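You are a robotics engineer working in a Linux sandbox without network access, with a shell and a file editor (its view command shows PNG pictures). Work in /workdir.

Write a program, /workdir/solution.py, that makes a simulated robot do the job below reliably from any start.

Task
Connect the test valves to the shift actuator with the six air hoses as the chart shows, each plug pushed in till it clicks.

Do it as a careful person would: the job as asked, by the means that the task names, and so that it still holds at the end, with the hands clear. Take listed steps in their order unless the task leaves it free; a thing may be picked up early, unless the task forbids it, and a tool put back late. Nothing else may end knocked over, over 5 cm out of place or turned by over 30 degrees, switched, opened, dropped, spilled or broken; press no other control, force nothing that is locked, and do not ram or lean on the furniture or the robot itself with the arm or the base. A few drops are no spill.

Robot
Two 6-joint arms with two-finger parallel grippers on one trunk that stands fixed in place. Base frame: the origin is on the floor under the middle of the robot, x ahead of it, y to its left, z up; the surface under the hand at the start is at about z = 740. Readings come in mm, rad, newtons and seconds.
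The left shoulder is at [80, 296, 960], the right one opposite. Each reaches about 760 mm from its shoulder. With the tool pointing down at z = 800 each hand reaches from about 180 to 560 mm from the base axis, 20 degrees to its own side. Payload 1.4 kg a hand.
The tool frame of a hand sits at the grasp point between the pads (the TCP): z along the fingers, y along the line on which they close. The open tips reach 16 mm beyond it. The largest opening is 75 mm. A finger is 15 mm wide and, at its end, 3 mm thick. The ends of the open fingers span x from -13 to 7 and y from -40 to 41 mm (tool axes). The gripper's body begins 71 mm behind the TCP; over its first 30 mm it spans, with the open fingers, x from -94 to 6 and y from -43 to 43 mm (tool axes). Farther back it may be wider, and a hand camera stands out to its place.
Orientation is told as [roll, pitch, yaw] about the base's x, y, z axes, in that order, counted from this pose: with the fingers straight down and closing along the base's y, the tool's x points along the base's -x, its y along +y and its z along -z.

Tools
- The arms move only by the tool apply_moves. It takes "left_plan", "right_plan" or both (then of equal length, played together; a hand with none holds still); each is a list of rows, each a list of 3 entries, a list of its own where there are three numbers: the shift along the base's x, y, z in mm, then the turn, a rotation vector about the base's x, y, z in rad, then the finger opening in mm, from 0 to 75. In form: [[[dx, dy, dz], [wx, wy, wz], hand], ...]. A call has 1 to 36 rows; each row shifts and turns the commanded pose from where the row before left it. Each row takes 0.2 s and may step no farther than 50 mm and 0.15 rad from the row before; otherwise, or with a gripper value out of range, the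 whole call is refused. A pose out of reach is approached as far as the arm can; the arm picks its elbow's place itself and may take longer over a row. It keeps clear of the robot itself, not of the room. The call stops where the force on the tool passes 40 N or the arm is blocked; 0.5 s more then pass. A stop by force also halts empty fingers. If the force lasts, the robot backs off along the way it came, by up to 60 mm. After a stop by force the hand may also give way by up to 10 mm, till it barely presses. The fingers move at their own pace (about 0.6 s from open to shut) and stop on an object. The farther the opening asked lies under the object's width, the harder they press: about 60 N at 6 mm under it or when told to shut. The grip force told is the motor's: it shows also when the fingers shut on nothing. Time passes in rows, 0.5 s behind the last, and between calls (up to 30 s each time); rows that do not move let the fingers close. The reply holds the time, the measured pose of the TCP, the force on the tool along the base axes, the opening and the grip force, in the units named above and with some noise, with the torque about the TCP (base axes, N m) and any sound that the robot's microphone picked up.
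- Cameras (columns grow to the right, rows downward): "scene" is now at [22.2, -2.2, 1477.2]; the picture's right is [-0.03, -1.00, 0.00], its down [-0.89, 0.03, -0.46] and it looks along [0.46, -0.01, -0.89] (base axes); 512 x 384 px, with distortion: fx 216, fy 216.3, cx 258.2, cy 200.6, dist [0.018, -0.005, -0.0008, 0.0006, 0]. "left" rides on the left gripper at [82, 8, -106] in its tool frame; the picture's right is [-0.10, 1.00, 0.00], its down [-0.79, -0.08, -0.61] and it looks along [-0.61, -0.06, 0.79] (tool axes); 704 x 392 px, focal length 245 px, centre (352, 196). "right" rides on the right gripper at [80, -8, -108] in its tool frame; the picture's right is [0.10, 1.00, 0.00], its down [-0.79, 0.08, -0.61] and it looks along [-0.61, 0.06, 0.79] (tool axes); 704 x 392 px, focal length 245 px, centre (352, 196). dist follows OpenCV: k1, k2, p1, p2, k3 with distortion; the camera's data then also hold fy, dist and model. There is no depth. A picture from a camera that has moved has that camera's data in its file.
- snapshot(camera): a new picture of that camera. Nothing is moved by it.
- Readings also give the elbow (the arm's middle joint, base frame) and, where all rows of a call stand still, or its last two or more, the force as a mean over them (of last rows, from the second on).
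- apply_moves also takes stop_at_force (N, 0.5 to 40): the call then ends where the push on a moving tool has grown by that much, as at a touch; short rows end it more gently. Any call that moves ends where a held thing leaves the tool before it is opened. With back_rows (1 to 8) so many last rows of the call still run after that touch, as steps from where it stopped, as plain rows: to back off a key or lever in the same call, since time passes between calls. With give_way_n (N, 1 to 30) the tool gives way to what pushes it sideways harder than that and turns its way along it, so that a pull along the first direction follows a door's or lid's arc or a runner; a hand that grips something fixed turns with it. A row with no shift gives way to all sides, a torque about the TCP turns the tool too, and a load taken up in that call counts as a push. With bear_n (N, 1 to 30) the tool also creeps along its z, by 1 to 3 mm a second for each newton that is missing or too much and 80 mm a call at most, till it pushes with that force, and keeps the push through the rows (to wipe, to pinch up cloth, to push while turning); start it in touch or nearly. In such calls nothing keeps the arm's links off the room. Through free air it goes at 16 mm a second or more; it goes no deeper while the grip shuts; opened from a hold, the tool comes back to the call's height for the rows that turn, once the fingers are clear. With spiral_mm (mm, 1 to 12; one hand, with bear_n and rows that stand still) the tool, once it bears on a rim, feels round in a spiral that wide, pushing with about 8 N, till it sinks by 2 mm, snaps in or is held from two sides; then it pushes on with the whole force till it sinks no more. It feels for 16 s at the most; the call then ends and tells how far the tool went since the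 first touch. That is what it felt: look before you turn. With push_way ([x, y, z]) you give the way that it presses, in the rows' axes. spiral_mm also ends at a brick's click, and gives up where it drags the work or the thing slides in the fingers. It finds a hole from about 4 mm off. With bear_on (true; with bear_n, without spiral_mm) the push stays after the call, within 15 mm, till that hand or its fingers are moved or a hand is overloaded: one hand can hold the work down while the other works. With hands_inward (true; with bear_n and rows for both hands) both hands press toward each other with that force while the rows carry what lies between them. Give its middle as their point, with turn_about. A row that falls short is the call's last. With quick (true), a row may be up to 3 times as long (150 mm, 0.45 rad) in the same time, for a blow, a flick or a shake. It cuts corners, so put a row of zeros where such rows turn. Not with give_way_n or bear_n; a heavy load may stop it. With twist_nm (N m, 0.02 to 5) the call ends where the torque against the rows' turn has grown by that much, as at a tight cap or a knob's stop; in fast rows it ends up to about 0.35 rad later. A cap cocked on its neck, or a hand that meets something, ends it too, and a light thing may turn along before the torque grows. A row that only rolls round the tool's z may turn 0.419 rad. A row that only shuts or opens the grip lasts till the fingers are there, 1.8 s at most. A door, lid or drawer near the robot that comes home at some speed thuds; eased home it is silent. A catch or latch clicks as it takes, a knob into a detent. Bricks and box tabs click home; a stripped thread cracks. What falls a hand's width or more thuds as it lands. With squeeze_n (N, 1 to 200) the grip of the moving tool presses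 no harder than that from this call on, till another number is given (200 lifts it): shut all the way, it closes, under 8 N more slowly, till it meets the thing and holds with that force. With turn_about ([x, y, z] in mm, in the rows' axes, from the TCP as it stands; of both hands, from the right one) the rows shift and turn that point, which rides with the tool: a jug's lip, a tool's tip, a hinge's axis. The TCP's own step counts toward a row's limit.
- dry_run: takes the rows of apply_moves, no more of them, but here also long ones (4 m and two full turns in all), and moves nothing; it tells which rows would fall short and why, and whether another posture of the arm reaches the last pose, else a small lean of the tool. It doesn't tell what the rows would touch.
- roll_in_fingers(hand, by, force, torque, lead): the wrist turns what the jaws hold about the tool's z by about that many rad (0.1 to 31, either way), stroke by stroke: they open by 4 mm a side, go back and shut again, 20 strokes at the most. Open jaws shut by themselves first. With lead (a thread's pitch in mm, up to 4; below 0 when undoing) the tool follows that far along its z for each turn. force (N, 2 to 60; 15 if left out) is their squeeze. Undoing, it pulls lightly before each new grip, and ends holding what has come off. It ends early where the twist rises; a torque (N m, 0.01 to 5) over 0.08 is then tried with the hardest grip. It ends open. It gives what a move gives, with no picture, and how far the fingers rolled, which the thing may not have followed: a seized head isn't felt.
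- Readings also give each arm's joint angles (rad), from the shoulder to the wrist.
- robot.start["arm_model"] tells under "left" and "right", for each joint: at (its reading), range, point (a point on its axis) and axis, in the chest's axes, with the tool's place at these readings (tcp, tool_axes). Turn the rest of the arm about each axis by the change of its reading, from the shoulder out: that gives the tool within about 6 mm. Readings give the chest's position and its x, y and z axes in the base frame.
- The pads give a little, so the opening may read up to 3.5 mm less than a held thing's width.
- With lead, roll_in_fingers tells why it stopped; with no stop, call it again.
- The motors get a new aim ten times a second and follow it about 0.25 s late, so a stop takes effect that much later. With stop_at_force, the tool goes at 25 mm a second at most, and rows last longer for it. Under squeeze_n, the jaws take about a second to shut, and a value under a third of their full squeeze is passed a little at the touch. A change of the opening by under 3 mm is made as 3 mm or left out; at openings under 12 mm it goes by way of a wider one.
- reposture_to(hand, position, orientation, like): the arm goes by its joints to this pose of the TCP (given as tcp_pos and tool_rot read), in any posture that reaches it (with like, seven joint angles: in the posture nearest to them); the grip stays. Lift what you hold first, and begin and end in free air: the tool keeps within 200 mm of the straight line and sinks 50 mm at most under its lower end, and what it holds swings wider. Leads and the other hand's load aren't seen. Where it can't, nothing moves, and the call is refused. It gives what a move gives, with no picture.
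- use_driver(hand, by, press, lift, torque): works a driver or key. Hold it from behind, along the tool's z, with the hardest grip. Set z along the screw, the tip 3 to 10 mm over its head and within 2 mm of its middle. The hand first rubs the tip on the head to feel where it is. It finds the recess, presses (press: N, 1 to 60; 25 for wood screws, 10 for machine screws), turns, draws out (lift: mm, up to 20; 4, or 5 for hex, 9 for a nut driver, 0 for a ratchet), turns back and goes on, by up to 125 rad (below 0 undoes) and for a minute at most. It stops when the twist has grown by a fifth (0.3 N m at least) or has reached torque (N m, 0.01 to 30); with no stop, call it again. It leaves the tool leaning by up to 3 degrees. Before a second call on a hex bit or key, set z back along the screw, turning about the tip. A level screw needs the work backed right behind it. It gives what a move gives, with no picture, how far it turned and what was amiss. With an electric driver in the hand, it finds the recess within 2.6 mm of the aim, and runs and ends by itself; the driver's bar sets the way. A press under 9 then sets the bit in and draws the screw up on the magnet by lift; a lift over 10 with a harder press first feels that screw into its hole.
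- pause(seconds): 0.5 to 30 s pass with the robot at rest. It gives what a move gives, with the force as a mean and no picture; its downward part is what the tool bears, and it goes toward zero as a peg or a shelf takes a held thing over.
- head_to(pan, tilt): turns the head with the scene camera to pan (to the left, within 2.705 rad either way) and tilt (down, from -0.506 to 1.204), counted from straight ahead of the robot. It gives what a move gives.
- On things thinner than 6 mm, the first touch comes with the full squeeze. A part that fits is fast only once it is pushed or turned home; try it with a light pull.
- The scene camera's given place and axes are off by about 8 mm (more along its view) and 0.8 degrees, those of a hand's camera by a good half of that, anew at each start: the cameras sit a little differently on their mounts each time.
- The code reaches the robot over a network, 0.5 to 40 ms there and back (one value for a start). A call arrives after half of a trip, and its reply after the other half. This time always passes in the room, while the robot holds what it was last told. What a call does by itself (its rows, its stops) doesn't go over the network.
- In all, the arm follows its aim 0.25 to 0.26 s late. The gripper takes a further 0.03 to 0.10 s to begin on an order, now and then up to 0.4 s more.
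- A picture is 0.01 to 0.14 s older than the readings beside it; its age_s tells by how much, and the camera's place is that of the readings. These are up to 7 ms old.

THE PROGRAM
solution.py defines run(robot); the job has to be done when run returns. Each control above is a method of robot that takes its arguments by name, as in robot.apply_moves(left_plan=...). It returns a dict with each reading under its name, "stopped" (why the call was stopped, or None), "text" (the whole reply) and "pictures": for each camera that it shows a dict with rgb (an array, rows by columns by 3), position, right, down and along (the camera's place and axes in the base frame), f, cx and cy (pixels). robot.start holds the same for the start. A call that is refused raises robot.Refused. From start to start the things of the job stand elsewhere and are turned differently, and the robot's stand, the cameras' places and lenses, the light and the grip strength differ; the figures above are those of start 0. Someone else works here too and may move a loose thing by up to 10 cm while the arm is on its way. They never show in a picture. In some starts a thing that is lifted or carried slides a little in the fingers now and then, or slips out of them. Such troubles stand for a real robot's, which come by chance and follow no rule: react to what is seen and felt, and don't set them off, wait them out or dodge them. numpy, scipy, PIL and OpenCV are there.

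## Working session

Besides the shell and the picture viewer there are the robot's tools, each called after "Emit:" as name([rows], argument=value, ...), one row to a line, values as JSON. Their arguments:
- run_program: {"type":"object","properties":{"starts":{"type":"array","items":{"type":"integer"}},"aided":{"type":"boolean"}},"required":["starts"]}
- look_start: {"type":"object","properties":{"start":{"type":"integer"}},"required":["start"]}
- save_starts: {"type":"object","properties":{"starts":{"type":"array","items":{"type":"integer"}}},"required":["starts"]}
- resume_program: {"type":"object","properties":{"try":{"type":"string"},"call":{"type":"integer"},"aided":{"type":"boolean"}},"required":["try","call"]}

Start 0 reads:
time_s: 0.0
left_tcp_pos: [314.5, 240.2, 989.2]
left_tool_rot: [0.003, -0.001, -0.005]
left_ft_force: [0.5, -0.2, -0.2]
left_ft_torque: [0.01, -0.04, -0.03]
left_gripper_width: 75.0
left_finger_force: 0.0
left_joint angles: [0.201, 0.122, 0.0, 1.66, 1.36, 1.574, 0.195]
left_elbow: [111.0, 290.1, 1221.9]
right_tcp_pos: [286.5, -426.1, 987.2]
right_tool_rot: [-0.004, 0.005, -0.01]
right_ft_force: [-0.2, 0.7, 0.2]
right_ft_torque: [0.01, 0.0, -0.01]
right_gripper_width: 75.0
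right_finger_force: 0.0
right_joint angles: [-0.435, 0.105, 0.0, 1.688, 1.353, 1.576, -0.424]
right_elbow: [102.9, -320.2, 1223.1]
chest position: [0.1, 0.0, 959.9]
chest axes: [[1.0, -0.0004, 0.0], [0.0004, 1.0, 0.0], [0.0, 0.0, 1.0]]
head pan, tilt: [-0.031, 1.094]
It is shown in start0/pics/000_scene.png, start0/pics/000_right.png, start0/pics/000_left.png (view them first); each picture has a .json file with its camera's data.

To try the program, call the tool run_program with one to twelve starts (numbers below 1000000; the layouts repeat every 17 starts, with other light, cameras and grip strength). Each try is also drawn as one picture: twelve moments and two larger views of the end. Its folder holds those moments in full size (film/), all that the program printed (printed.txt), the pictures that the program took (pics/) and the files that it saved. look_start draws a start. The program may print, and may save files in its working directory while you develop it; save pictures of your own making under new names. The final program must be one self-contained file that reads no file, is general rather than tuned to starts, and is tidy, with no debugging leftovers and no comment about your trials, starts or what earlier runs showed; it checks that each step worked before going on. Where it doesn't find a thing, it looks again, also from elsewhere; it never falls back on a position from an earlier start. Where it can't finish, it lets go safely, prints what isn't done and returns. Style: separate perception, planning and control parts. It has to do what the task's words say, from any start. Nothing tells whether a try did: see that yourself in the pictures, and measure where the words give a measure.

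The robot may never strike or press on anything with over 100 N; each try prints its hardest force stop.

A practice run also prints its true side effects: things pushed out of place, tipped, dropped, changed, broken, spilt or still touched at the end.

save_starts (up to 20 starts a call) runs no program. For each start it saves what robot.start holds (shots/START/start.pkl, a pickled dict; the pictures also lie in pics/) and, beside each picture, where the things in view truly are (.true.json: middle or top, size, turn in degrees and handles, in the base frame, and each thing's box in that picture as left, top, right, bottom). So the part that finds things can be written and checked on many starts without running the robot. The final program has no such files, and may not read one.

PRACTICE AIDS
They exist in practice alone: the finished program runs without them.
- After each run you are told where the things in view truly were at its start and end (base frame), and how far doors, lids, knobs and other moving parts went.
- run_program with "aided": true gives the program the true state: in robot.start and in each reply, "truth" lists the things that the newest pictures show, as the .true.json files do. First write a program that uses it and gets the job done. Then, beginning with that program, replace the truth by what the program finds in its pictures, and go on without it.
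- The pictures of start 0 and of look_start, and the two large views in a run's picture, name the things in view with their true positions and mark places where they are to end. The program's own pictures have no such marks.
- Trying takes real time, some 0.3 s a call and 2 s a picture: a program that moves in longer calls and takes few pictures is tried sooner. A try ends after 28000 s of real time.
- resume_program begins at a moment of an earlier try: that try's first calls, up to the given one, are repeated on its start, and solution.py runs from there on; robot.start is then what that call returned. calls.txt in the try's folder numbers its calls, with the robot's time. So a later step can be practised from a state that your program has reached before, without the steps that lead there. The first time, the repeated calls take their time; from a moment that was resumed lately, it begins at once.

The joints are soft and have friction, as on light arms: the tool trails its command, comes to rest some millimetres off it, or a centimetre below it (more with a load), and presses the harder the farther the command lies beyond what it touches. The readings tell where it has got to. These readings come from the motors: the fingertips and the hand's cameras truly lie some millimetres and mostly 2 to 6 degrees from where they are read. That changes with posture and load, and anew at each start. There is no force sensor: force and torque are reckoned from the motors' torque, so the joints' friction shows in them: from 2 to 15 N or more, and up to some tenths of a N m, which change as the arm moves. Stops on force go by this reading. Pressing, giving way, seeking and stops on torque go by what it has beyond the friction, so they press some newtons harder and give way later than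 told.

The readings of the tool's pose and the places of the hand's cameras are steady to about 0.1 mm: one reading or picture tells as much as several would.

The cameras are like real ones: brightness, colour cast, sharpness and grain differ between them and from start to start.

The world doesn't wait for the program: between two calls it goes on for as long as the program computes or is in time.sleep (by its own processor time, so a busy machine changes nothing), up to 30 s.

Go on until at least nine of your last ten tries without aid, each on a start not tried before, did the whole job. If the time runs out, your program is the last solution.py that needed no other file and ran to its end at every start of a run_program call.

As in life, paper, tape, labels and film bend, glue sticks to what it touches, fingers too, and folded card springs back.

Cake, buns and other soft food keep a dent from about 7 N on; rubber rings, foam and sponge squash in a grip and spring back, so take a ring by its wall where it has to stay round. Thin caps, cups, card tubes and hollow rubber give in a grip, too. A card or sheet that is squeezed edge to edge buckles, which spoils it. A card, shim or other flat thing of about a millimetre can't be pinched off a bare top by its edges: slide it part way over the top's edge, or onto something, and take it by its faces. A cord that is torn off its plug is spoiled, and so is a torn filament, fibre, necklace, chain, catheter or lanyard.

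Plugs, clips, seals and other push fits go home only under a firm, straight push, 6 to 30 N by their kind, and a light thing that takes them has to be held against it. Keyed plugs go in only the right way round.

```bash
cd /workdir; ls -laR . | head -50; cat start0/pics/*.json; nproc; free -g; python3 -c "import cv2, scipy, numpy; print(cv2.__version__, scipy.__version__, numpy.__version__)"; python3 --version
```

```text
.:
total 16
drwxr-xr-x  4 agent agent 4096 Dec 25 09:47 .
drwxr-xr-x 22 root  root  4096 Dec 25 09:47 ..
drwxr-xr-x  2 agent agent 4096 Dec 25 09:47 pics
drwxr-xr-x  3 agent agent 4096 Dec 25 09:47 start0

./pics:
total 8
drwxr-xr-x 2 agent agent 4096 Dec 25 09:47 .
drwxr-xr-x 4 agent agent 4096 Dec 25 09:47 ..

./start0:
total 12
drwxr-xr-x 3 agent agent 4096 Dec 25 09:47 .
drwxr-xr-x 4 agent agent 4096 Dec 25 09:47 ..
drwxr-xr-x 2 agent agent 4096 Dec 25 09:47 pics

./start0/pics:
total 1148
drwxr-xr-x 2 agent agent   4096 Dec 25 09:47 .
drwxr-xr-x 3 agent agent   4096 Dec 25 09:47 ..
-rw-r--r-- 1 agent agent    196 Jan  1  1970 000_left.json
-rw-r--r-- 1 agent agent 432678 Jan  1  1970 000_left.png
-rw-r--r-- 1 agent agent    197 Jan  1  1970 000_right.json
-rw-r--r-- 1 agent agent 395481 Jan  1  1970 000_right.png
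-rw-r--r-- 1 agent agent    272 Jan  1  1970 000_scene.json
-rw-r--r-- 1 agent agent 321113 Jan  1  1970 000_scene.png
{"position": [233.0, 248.3, 1095.9], "right": [0.1009, 0.9949, 0.0033], "down": [0.7858, -0.0817, 0.6131], "along": [0.6102, -0.0593, -0.7901], "f": 244.9, "cx": 352.0, "cy": 196.0, "age_s": 0.04}{"position": [207.5, -432.8, 1095.5], "right": [-0.0883, 0.9961, -0.0029], "down": [0.7914, 0.0719, 0.607], "along": [0.6048, 0.0513, -0.7947], "f": 244.9, "cx": 352.0, "cy": 196.0, "age_s": 0.031}{"position": [22.2, -2.2, 1477.2], "right": [-0.0325, -0.9995, 0.0], "down": [-0.8882, 0.0289, -0.4585], "along": [0.4583, -0.0149, -0.8887], "f": 216.0, "cx": 258.2, "cy": 200.6, "fy": 216.3, "dist": [0.018, -0.005, -0.0008, 0.0006, 0], "model": "radial", "age_s": 0.019}2
               total        used        free      shared  buff/cache   available
Mem:               3           0           3           0           0           3
Swap:              0           0           0
4.12.0 1.16.1 2.3.5
Python 3.13.15
```

View /workdir/start0/pics/000_scene.png

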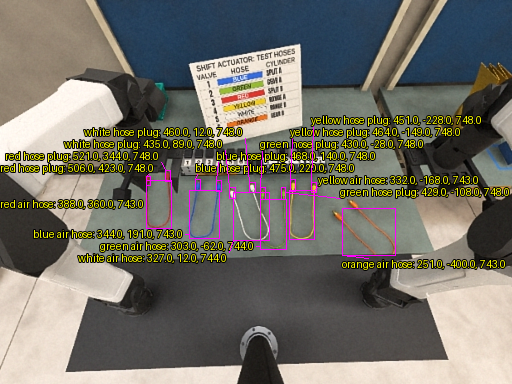

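View /workdir/start0/pics/000_right.png

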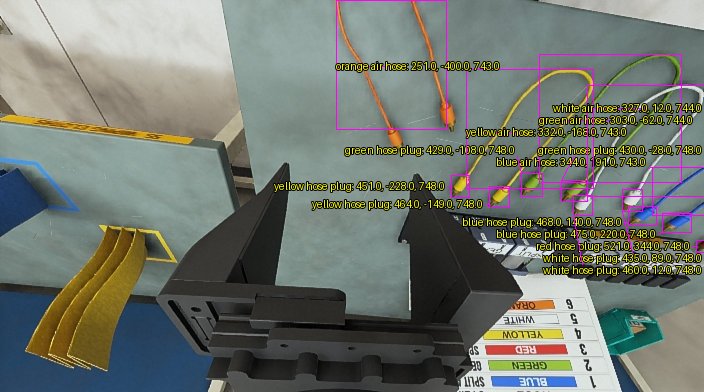

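View /workdir/start0/pics/000_left.png

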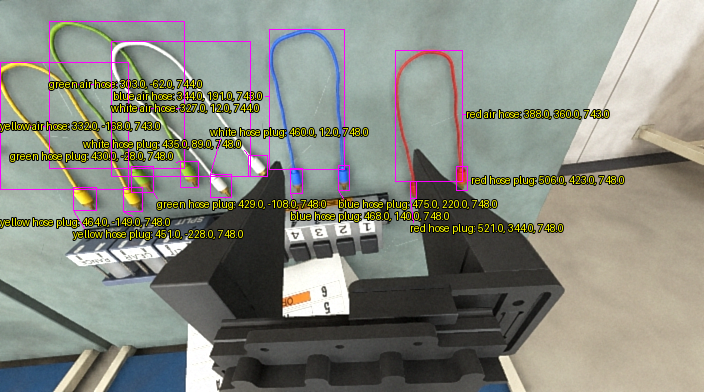

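Emit:
save_starts(starts=[0,1,2,3,4,5,6,7,8,9,10,11,12,13,14,15,16])

```text
shots/0: start.pkl, pics/000_scene.true.json, pics/000_right.true.json, pics/000_left.true.json
shots/1: start.pkl, pics/000_scene.true.json, pics/000_right.true.json, pics/000_left.true.json
shots/2: start.pkl, pics/000_scene.true.json, pics/000_right.true.json, pics/000_left.true.json
shots/3: start.pkl, pics/000_scene.true.json, pics/000_right.true.json, pics/000_left.true.json
shots/4: start.pkl, pics/000_scene.true.json, pics/000_right.true.json, pics/000_left.true.json
shots/5: start.pkl, pics/000_scene.true.json, pics/000_right.true.json, pics/000_left.true.json
shots/6: start.pkl, pics/000_scene.true.json, pics/000_right.true.json, pics/000_left.true.json
shots/7: start.pkl, pics/000_scene.true.json, pics/000_right.true.json, pics/000_left.true.json
shots/8: start.pkl, pics/000_scene.true.json, pics/000_right.true.json, pics/000_left.true.json
shots/9: start.pkl, pics/000_scene.true.json, pics/000_right.true.json, pics/000_left.true.json
shots/10: start.pkl, pics/000_scene.true.json, pics/000_right.true.json, pics/000_left.true.json
shots/11: start.pkl, pics/000_scene.true.json, pics/000_right.true.json, pics/000_left.true.json
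shots/12: start.pkl, pics/000_scene.true.json, pics/000_right.true.json, pics/000_left.true.json
shots/13: start.pkl, pics/000_scene.true.json, pics/000_right.true.json, pics/000_left.true.json
shots/14: start.pkl, pics/000_scene.true.json, pics/000_right.true.json, pics/000_left.true.json
shots/15: start.pkl, pics/000_scene.true.json, pics/000_right.true.json, pics/000_left.true.json
shots/16: start.pkl, pics/000_scene.true.json, pics/000_right.true.json, pics/000_left.true.json
```

Emit:
look_start(start=1)

```text
time_s: 0.0
left_tcp_pos: [330.4, 215.2, 989.7]
left_tool_rot: [-0.011, 0.0, -0.003]
left_ft_force: [-0.1, -0.6, 0.6]
left_ft_torque: [-0.03, -0.03, 0.02]
left_gripper_width: 75.0
left_finger_force: 0.2
left_joint angles: [0.26, 0.201, 0.0, 1.564, 1.374, 1.56, 0.255]
left_elbow: [131.0, 280.9, 1219.0]
right_tcp_pos: [269.0, -42.0, 988.9]
right_tool_rot: [-0.005, -0.003, 0.012]
right_ft_force: [0.5, -0.3, 0.9]
right_ft_torque: [-0.01, -0.01, -0.01]
right_gripper_width: 75.0
right_finger_force: 0.0
right_joint angles: [0.799, 0.351, 0.0, 1.374, 1.417, 1.578, 0.787]
right_elbow: [137.0, -221.1, 1207.9]
chest position: [-0.0, -0.1, 960.1]
chest axes: [[1.0, -0.0004, 0.0], [0.0004, 1.0, 0.0], [0.0, 0.0, 1.0]]
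head pan, tilt: [-0.103, 1.129]
pictures: runs/002_start1/pics/000_scene.png, runs/002_start1/pics/000_right.png, runs/002_start1/pics/000_left.png
```

```bash
cd /workdir; ls -R shots/0; cat shots/0/pics/*.true.json; python3 -c "
import pickle
s=pickle.load(open('shots/0/start.pkl','rb'))
for k,v in s.items():
    if k=='pictures':
        for c,p in v.items(): print(c,{a:(b if a!='rgb' else b.shape) for a,b in p.items()})
    else: print(k,v)
"
```

```text
shots/0:
pics
start.pkl

shots/0/pics:
000_left.json
000_left.png
000_left.true.json
000_right.json
000_right.png
000_right.true.json
000_scene.json
000_scene.png
000_scene.true.json
{"time_s": 0.0, "things": [{"name": "blue air hose", "centre": [344.0, 191.0, 743.0], "corners": [[443.0, 142.0, 748.0], [450.0, 222.0, 748.0], [270.0, 225.0, 742.0], [268.0, 166.0, 742.0]], "top_z": 748.0, "box": [269, 29, 344, 169]}, {"name": "blue hose plug", "centre": [475.0, 220.0, 748.0], "size": [16.0, 16.0, 42.0], "yaw": -95.0, "tilt": 90, "foot_top_z": [740.0, 756.0], "box": [338, 165, 349, 190]}, {"name": "blue hose plug", "centre": [468.0, 140.0, 748.0], "size": [16.0, 16.0, 42.0], "yaw": -95.0, "tilt": 90, "foot_top_z": [740.0, 756.0], "box": [290, 168, 302, 193]}, {"name": "green air hose", "centre": [303.0, -62.0, 744.0], "corners": [[404.0, -107.0, 748.0], [405.0, -26.0, 748.0], [232.0, -32.0, 742.0], [229.0, -91.0, 742.0]], "top_z": 748.0, "box": [49, 21, 184, 168]}, {"name": "green hose plug", "centre": [430.0, -28.0, 748.0], "size": [16.0, 16.0, 42.0], "yaw": -95.0, "tilt": 89, "foot_top_z": [740.0, 756.0], "box": [180, 161, 198, 187]}, {"name": "green hose plug", "centre": [429.0, -108.0, 748.0], "size": [16.0, 16.0, 42.0], "yaw": -92.0, "tilt": 90, "foot_top_z": [740.0, 756.0], "box": [131, 166, 153, 192]}, {"name":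 "red air hose", "centre": [388.0, 360.0, 743.0], "corners": [[318.0, 319.0, 742.0], [496.0, 340.0, 748.0], [481.0, 418.0, 748.0], [310.0, 377.0, 742.0]], "top_z": 748.0, "box": [395, 50, 462, 181]}, {"name": "red hose plug", "centre": [506.0, 423.0, 748.0], "size": [16.0, 16.0, 42.0], "yaw": -79.0, "tilt": 90, "foot_top_z": [740.0, 756.0], "box": [456, 166, 467, 190]}, {"name": "red hose plug", "centre": [521.0, 344.0, 748.0], "size": [16.0, 16.0, 42.0], "yaw": -79.0, "tilt": 90, "foot_top_z": [740.0, 756.0], "box": [410, 181, 416, 198]}, {"name": "yellow air hose", "centre": [332.0, -168.0, 743.0], "corners": [[427.0, -224.0, 748.0], [439.0, -145.0, 748.0], [264.0, -125.0, 742.0], [256.0, -186.0, 742.0]], "top_z": 748.0, "box": [0, 62, 128, 189]}, {"name": "yellow hose plug", "centre": [464.0, -149.0, 748.0], "size": [16.0, 16.0, 42.0], "yaw": -99.0, "tilt": 90, "foot_top_z": [740.0, 756.0], "box": [123, 187, 142, 211]}, {"name": "yellow hose plug", "centre": [451.0, -228.0, 748.0], "size": [16.0, 16.0, 42.0], "yaw": -99.0, "tilt": 90, "foot_top_z": [740.0, 756.0], "box": [73, 187, 96, 210]}, {"name": "white air hose", "centre": [327.0, 12.0, 744.0], "corners": [[267.0, -39.0, 745.0], [436.0, 7.0, 748.0], [412.0, 80.0, 748.0], [250.0, 17.0, 744.0]], "top_z": 748.0, "box": [111, 41, 250, 176]}, {"name": "white hose plug", "centre": [435.0, 89.0, 748.0], "size": [16.0, 16.0, 42.0], "yaw": -71.0, "tilt": 90, "foot_top_z": [740.0, 756.0], "box": [248, 155, 267, 176]}, {"name": "white hose plug", "centre": [460.0, 12.0, 748.0], "size": [16.0, 16.0, 42.0], "yaw": -77.0, "tilt": 90, "foot_top_z": [740.0, 756.0], "box": [210, 174, 231, 197]}, {"name": "orange air hose", "centre": [251.0, -400.0, 743.0], "corners": [[210.0, -467.0, 742.0], [358.0, -373.0, 748.0], [311.0, -308.0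, 748.0], [172.0, -418.0, 742.0]], "top_z": 748.0}]}{"time_s": 0.0, "things": [{"name": "blue air hose", "centre": [344.0, 191.0, 743.0], "corners": [[443.0, 142.0, 748.0], [450.0, 222.0, 748.0], [270.0, 225.0, 742.0], [268.0, 166.0, 742.0]], "top_z": 748.0, "box": [652, 167, 704, 215]}, {"name": "blue hose plug", "centre": [475.0, 220.0, 748.0], "size": [16.0, 16.0, 42.0], "yaw": -95.0, "tilt": 90, "foot_top_z": [740.0, 756.0], "box": [662, 213, 691, 232]}, {"name": "blue hose plug", "centre": [468.0, 140.0, 748.0], "size": [16.0, 16.0, 42.0], "yaw": -95.0, "tilt": 90, "foot_top_z": [740.0, 756.0], "box": [628, 206, 656, 225]}, {"name": "green air hose", "centre": [303.0, -62.0, 744.0], "corners": [[404.0, -107.0, 748.0], [405.0, -26.0, 748.0], [232.0, -32.0, 742.0], [229.0, -91.0, 742.0]], "top_z": 748.0, "box": [539, 54, 681, 182]}, {"name": "green hose plug", "centre": [430.0, -28.0, 748.0], "size": [16.0, 16.0, 42.0], "yaw": -95.0, "tilt": 89, "foot_top_z": [740.0, 756.0], "box": [561, 180, 587, 201]}, {"name": "green hose plug", "centre": [429.0, -108.0, 748.0], "size": [16.0, 16.0, 42.0], "yaw": -92.0, "tilt": 90, "foot_top_z": [740.0, 756.0], "box": [521, 173, 542, 196]}, {"name": "red air hose", "centre": [388.0, 360.0, 743.0], "corners": [[318.0, 319.0, 742.0], [496.0, 340.0, 748.0], [481.0, 418.0, 748.0], [310.0, 377.0, 742.0]], "top_z": 748.0}, {"name": "red hose plug", "centre": [506.0, 423.0, 748.0], "size": [16.0, 16.0, 42.0], "yaw": -79.0, "tilt": 90, "foot_top_z": [740.0, 756.0]}, {"name": "red hose plug", "centre": [521.0, 344.0, 748.0], "size": [16.0, 16.0, 42.0], "yaw": -79.0, "tilt": 90, "foot_top_z": [740.0, 756.0], "box": [696, 240, 704, 252]}, {"name": "yellow air hose", "centre": [332.0, -168.0, 743.0], "corners": [[427.0, -224.0, 748.0], [439.0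, -145.0, 748.0], [264.0, -125.0, 742.0], [256.0, -186.0, 742.0]], "top_z": 748.0, "box": [466, 69, 593, 188]}, {"name": "yellow hose plug", "centre": [464.0, -149.0, 748.0], "size": [16.0, 16.0, 42.0], "yaw": -99.0, "tilt": 90, "foot_top_z": [740.0, 756.0], "box": [489, 186, 509, 207]}, {"name": "yellow hose plug", "centre": [451.0, -228.0, 748.0], "size": [16.0, 16.0, 42.0], "yaw": -99.0, "tilt": 90, "foot_top_z": [740.0, 756.0], "box": [451, 175, 469, 197]}, {"name": "white air hose", "centre": [327.0, 12.0, 744.0], "corners": [[267.0, -39.0, 745.0], [436.0, 7.0, 748.0], [412.0, 80.0, 748.0], [250.0, 17.0, 744.0]], "top_z": 748.0, "box": [587, 85, 704, 196]}, {"name": "white hose plug", "centre": [435.0, 89.0, 748.0], "size": [16.0, 16.0, 42.0], "yaw": -71.0, "tilt": 90, "foot_top_z": [740.0, 756.0], "box": [622, 189, 642, 211]}, {"name": "white hose plug", "centre": [460.0, 12.0, 748.0], "size": [16.0, 16.0, 42.0], "yaw": -77.0, "tilt": 90, "foot_top_z": [740.0, 756.0], "box": [573, 195, 592, 215]}, {"name": "orange air hose", "centre": [251.0, -400.0, 743.0], "corners": [[210.0, -467.0, 742.0], [358.0, -373.0, 748.0], [311.0, -308.0, 748.0], [172.0, -418.0, 742.0]], "top_z": 748.0, "box": [336, 0, 446, 129]}]}{"time_s": 0.0, "things": [{"name": "blue air hose", "centre": [344.0, 191.0, 743.0], "corners": [[443.0, 142.0, 748.0], [450.0, 222.0, 748.0], [270.0, 225.0, 742.0], [268.0, 166.0, 742.0]], "top_z": 748.0, "box": [189, 190, 219, 238]}, {"name": "blue hose plug", "centre": [475.0, 220.0, 748.0], "size": [16.0, 16.0, 42.0], "yaw": -95.0, "tilt": 90, "foot_top_z": [740.0, 756.0], "box": [195, 179, 200, 190]}, {"name": "blue hose plug", "centre": [468.0, 140.0, 748.0], "size": [16.0, 16.0, 42.0], "yaw": -95.0, "tilt": 90, "foot_top_z": [740.0, 756.0], "box": [216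, 180, 221, 191]}, {"name": "green air hose", "centre": [303.0, -62.0, 744.0], "corners": [[404.0, -107.0, 748.0], [405.0, -26.0, 748.0], [232.0, -32.0, 742.0], [229.0, -91.0, 742.0]], "top_z": 748.0, "box": [260, 199, 286, 249]}, {"name": "green hose plug", "centre": [430.0, -28.0, 748.0], "size": [16.0, 16.0, 42.0], "yaw": -95.0, "tilt": 89, "foot_top_z": [740.0, 756.0], "box": [260, 187, 265, 199]}, {"name": "green hose plug", "centre": [429.0, -108.0, 748.0], "size": [16.0, 16.0, 42.0], "yaw": -92.0, "tilt": 90, "foot_top_z": [740.0, 756.0], "box": [281, 187, 285, 199]}, {"name": "red air hose", "centre": [388.0, 360.0, 743.0], "corners": [[318.0, 319.0, 742.0], [496.0, 340.0, 748.0], [481.0, 418.0, 748.0], [310.0, 377.0, 742.0]], "top_z": 748.0, "box": [146, 180, 171, 228]}, {"name": "red hose plug", "centre": [506.0, 423.0, 748.0], "size": [16.0, 16.0, 42.0], "yaw": -79.0, "tilt": 90, "foot_top_z": [740.0, 756.0], "box": [146, 176, 150, 185]}, {"name": "red hose plug", "centre": [521.0, 344.0, 748.0], "size": [16.0, 16.0, 42.0], "yaw": -79.0, "tilt": 90, "foot_top_z": [740.0, 756.0], "box": [165, 170, 170, 181]}, {"name": "yellow air hose", "centre": [332.0, -168.0, 743.0], "corners": [[427.0, -224.0, 748.0], [439.0, -145.0, 748.0], [264.0, -125.0, 742.0], [256.0, -186.0, 742.0]], "top_z": 748.0, "box": [289, 190, 314, 239]}, {"name": "yellow hose plug", "centre": [464.0, -149.0, 748.0], "size": [16.0, 16.0, 42.0], "yaw": -99.0, "tilt": 90, "foot_top_z": [740.0, 756.0], "box": [290, 179, 295, 191]}, {"name": "yellow hose plug", "centre": [451.0, -228.0, 748.0], "size": [16.0, 16.0, 42.0], "yaw": -99.0, "tilt": 90, "foot_top_z": [740.0, 756.0], "box": [311, 182, 316, 192]}, {"name": "white air hose", "centre": [327.0, 12.0, 744.0], "corners": [[267.0, -39.0, 745.0],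 [436.0, 7.0, 748.0], [412.0, 80.0, 748.0], [250.0, 17.0, 744.0]], "top_z": 748.0, "box": [233, 192, 269, 240]}, {"name": "white hose plug", "centre": [435.0, 89.0, 748.0], "size": [16.0, 16.0, 42.0], "yaw": -71.0, "tilt": 90, "foot_top_z": [740.0, 756.0], "box": [229, 187, 235, 198]}, {"name": "white hose plug", "centre": [460.0, 12.0, 748.0], "size": [16.0, 16.0, 42.0], "yaw": -77.0, "tilt": 90, "foot_top_z": [740.0, 756.0], "box": [249, 182, 255, 192]}, {"name": "orange air hose", "centre": [251.0, -400.0, 743.0], "corners": [[210.0, -467.0, 742.0], [358.0, -373.0, 748.0], [311.0, -308.0, 748.0], [172.0, -418.0, 742.0]], "top_z": 748.0, "box": [342, 208, 395, 255]}]}stopped None
text time_s: 0.0
left_tcp_pos: [314.5, 240.2, 989.2]
left_tool_rot: [0.003, -0.001, -0.005]
left_ft_force: [0.5, -0.2, -0.2]
left_ft_torque: [0.01, -0.04, -0.03]
left_gripper_width: 75.0
left_finger_force: 0.0
left_joint angles: [0.201, 0.122, 0.0, 1.66, 1.36, 1.574, 0.195]
left_elbow: [111.0, 290.1, 1221.9]
right_tcp_pos: [286.5, -426.1, 987.2]
right_tool_rot: [-0.004, 0.005, -0.01]
right_ft_force: [-0.2, 0.7, 0.2]
right_ft_torque: [0.01, 0.0, -0.01]
right_gripper_width: 75.0
right_finger_force: 0.0
right_joint angles: [-0.435, 0.105, 0.0, 1.688, 1.353, 1.576, -0.424]
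right_elbow: [102.9, -320.2, 1223.1]
chest position: [0.1, 0.0, 959.9]
chest axes: [[1.0, -0.0004, 0.0], [0.0004, 1.0, 0.0], [0.0, 0.0, 1.0]]
head pan, tilt: [-0.031, 1.094]
time_s 0.0
left_tcp_pos [314.5, 240.2, 989.2]
left_tool_rot [0.003, -0.001, -0.005]
left_ft_force [0.5, -0.2, -0.2]
left_ft_torque [0.01, -0.04, -0.03]
left_gripper_width 75.0
left_finger_force 0.0
left_joint angles [0.201, 0.122, 0.0, 1.66, 1.36, 1.574, 0.195]
left_elbow [111.0, 290.1, 1221.9]
right_tcp_pos [286.5, -426.1, 987.2]
right_tool_rot [-0.004, 0.005, -0.01]
right_ft_force [-0.2, 0.7, 0.2]
right_ft_torque [0.01, 0.0, -0.01]
right_gripper_width 75.0
right_finger_force 0.0
right_joint angles [-0.435, 0.105, 0.0, 1.688, 1.353, 1.576, -0.424]
right_elbow [102.9, -320.2, 1223.1]
chest position [0.1, 0.0, 959.9]
chest axes [[1.0, -0.0004, 0.0], [0.0004, 1.0, 0.0], [0.0, 0.0, 1.0]]
head pan, tilt [-0.031, 1.094]
scene {'position': array([  22.2,   -2.2, 1477.2]), 'right': array([-0.0325, -0.9995,  0.    ]), 'down': array([-0.8882,  0.0289, -0.4585]), 'along': array([ 0.4583, -0.0149, -0.8887]), 'f': 216.0, 'cx': 258.2, 'cy': 200.6, 'fy': 216.3, 'dist': array([ 0.018 , -0.005 , -0.0008,  0.0006,  0.    ]), 'model': 'radial', 'age_s': 0.019, 'rgb': (384, 512, 3)}
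right {'position': array([ 207.5, -432.8, 1095.5]), 'right': array([-0.0883,  0.9961, -0.0029]), 'down': array([0.7914, 0.0719, 0.607 ]), 'along': array([ 0.6048,  0.0513, -0.7947]), 'f': 244.9, 'cx': 352.0, 'cy': 196.0, 'age_s': 0.031, 'rgb': (392, 704, 3)}
left {'position': array([ 233. ,  248.3, 1095.9]), 'right': array([0.1009, 0.9949, 0.0033]), 'down': array([ 0.7858, -0.0817,  0.6131]), 'along': array([ 0.6102, -0.0593, -0.7901]), 'f': 244.9, 'cx': 352.0, 'cy': 196.0, 'age_s': 0.04, 'rgb': (392, 704, 3)}
arm_model {'left': {'at': [0.19984, 0.12182, 0.0, 1.65928, 1.35926, 1.57446, 0.19513], 'range': [[-2.58309, 3.01942], [-1.53589, 2.05949], [0.0, 0.0], [0.03491, 3.05433], [-1.53589, 1.53589], [0.03491, 3.10669], [-2.05949, 2.05949]], 'point': [[60.0, 300.0, -40.9], [79.6, 296.0, 0.0], [79.6, 296.0, 0.0], [111.0, 289.6, 262.0], [358.2, 239.6, 269.6], [397.0, 231.7, 195.6], [358.3, 239.7, 160.3]], 'axis': [[0.0, 0.0, -1.0], [0.1985, 0.9801, 0.0], [0.0, 0.0, 0.0], [0.1985, 0.9801, 0.0], [0.1985, 0.9801, 0.0], [0.9801, -0.1985, 0.0011], [-0.0018, -0.0035, 1.0]], 'slides': [False, False, False, False, False, False, False], 'tcp': [314.5, 240.4, 29.2], 'tool_axes': [[-1.0, 0.0047, -0.0018], [0.0047, 1.0, 0.0035], [0.0018, 0.0035, -1.0]]}, 'right': {'at': [-0.43389, 0.10455, 0.0, 1.68791, 1.35333, 1.57621, -0.42377], 'range': [[-2.58309, 3.01942], [-1.53589, 2.05949], [0.0, 0.0], [0.03491, 3.05433], [-1.53589, 1.53589], [0.03491, 3.10669], [-2.05949, 2.05949]], 'point': [[60.0, -300.0, -40.9], [78.2, -308.4, 0.0], [78.2, -308.4, 0.0], [103.2, -320.0, 262.6], [332.0, -426.0, 267.2], [367.5, -442.5, 193.1], [331.5, -426.0, 157.9]], 'axis': [[0.0, 0.0, 1.0], [0.4204, 0.9074, 0.0], [0.0, 0.0, 0.0], [0.4204, 0.9074, 0.0], [0.4204, 0.9074, 0.0], [-0.9074, 0.4204, 0.0041], [-0.006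, -0.0031, -1.0]], 'slides': [False, False, False, False, False, False, False], 'tcp': [286.7, -425.9, 27.2], 'tool_axes': [[-0.9999, 0.0101, 0.006], [0.0101, 0.9999, -0.0032], [-0.006, -0.0031, -1.0]]}}
```

```bash
cd /workdir; mkdir -p v; python3 -c "
import cv2,numpy as np
ims=[cv2.imread(f'shots/{i}/pics/000_scene.png') for i in range(17)]
cv2.imwrite('v/a.png',cv2.resize(ims[0][20:290,120:420],None,fx=4.5,fy=4.5,interpolation=cv2.INTER_CUBIC))
cv2.imwrite('v/b.png',np.vstack([np.hstack(ims[i:i+3]) for i in (1,4,7)]))
cv2.imwrite('v/c.png',np.vstack([np.hstack((ims+[ims[0]]*2)[i:i+3]) for i in (10,13,16)]))
"
```

```text
(no output)
```

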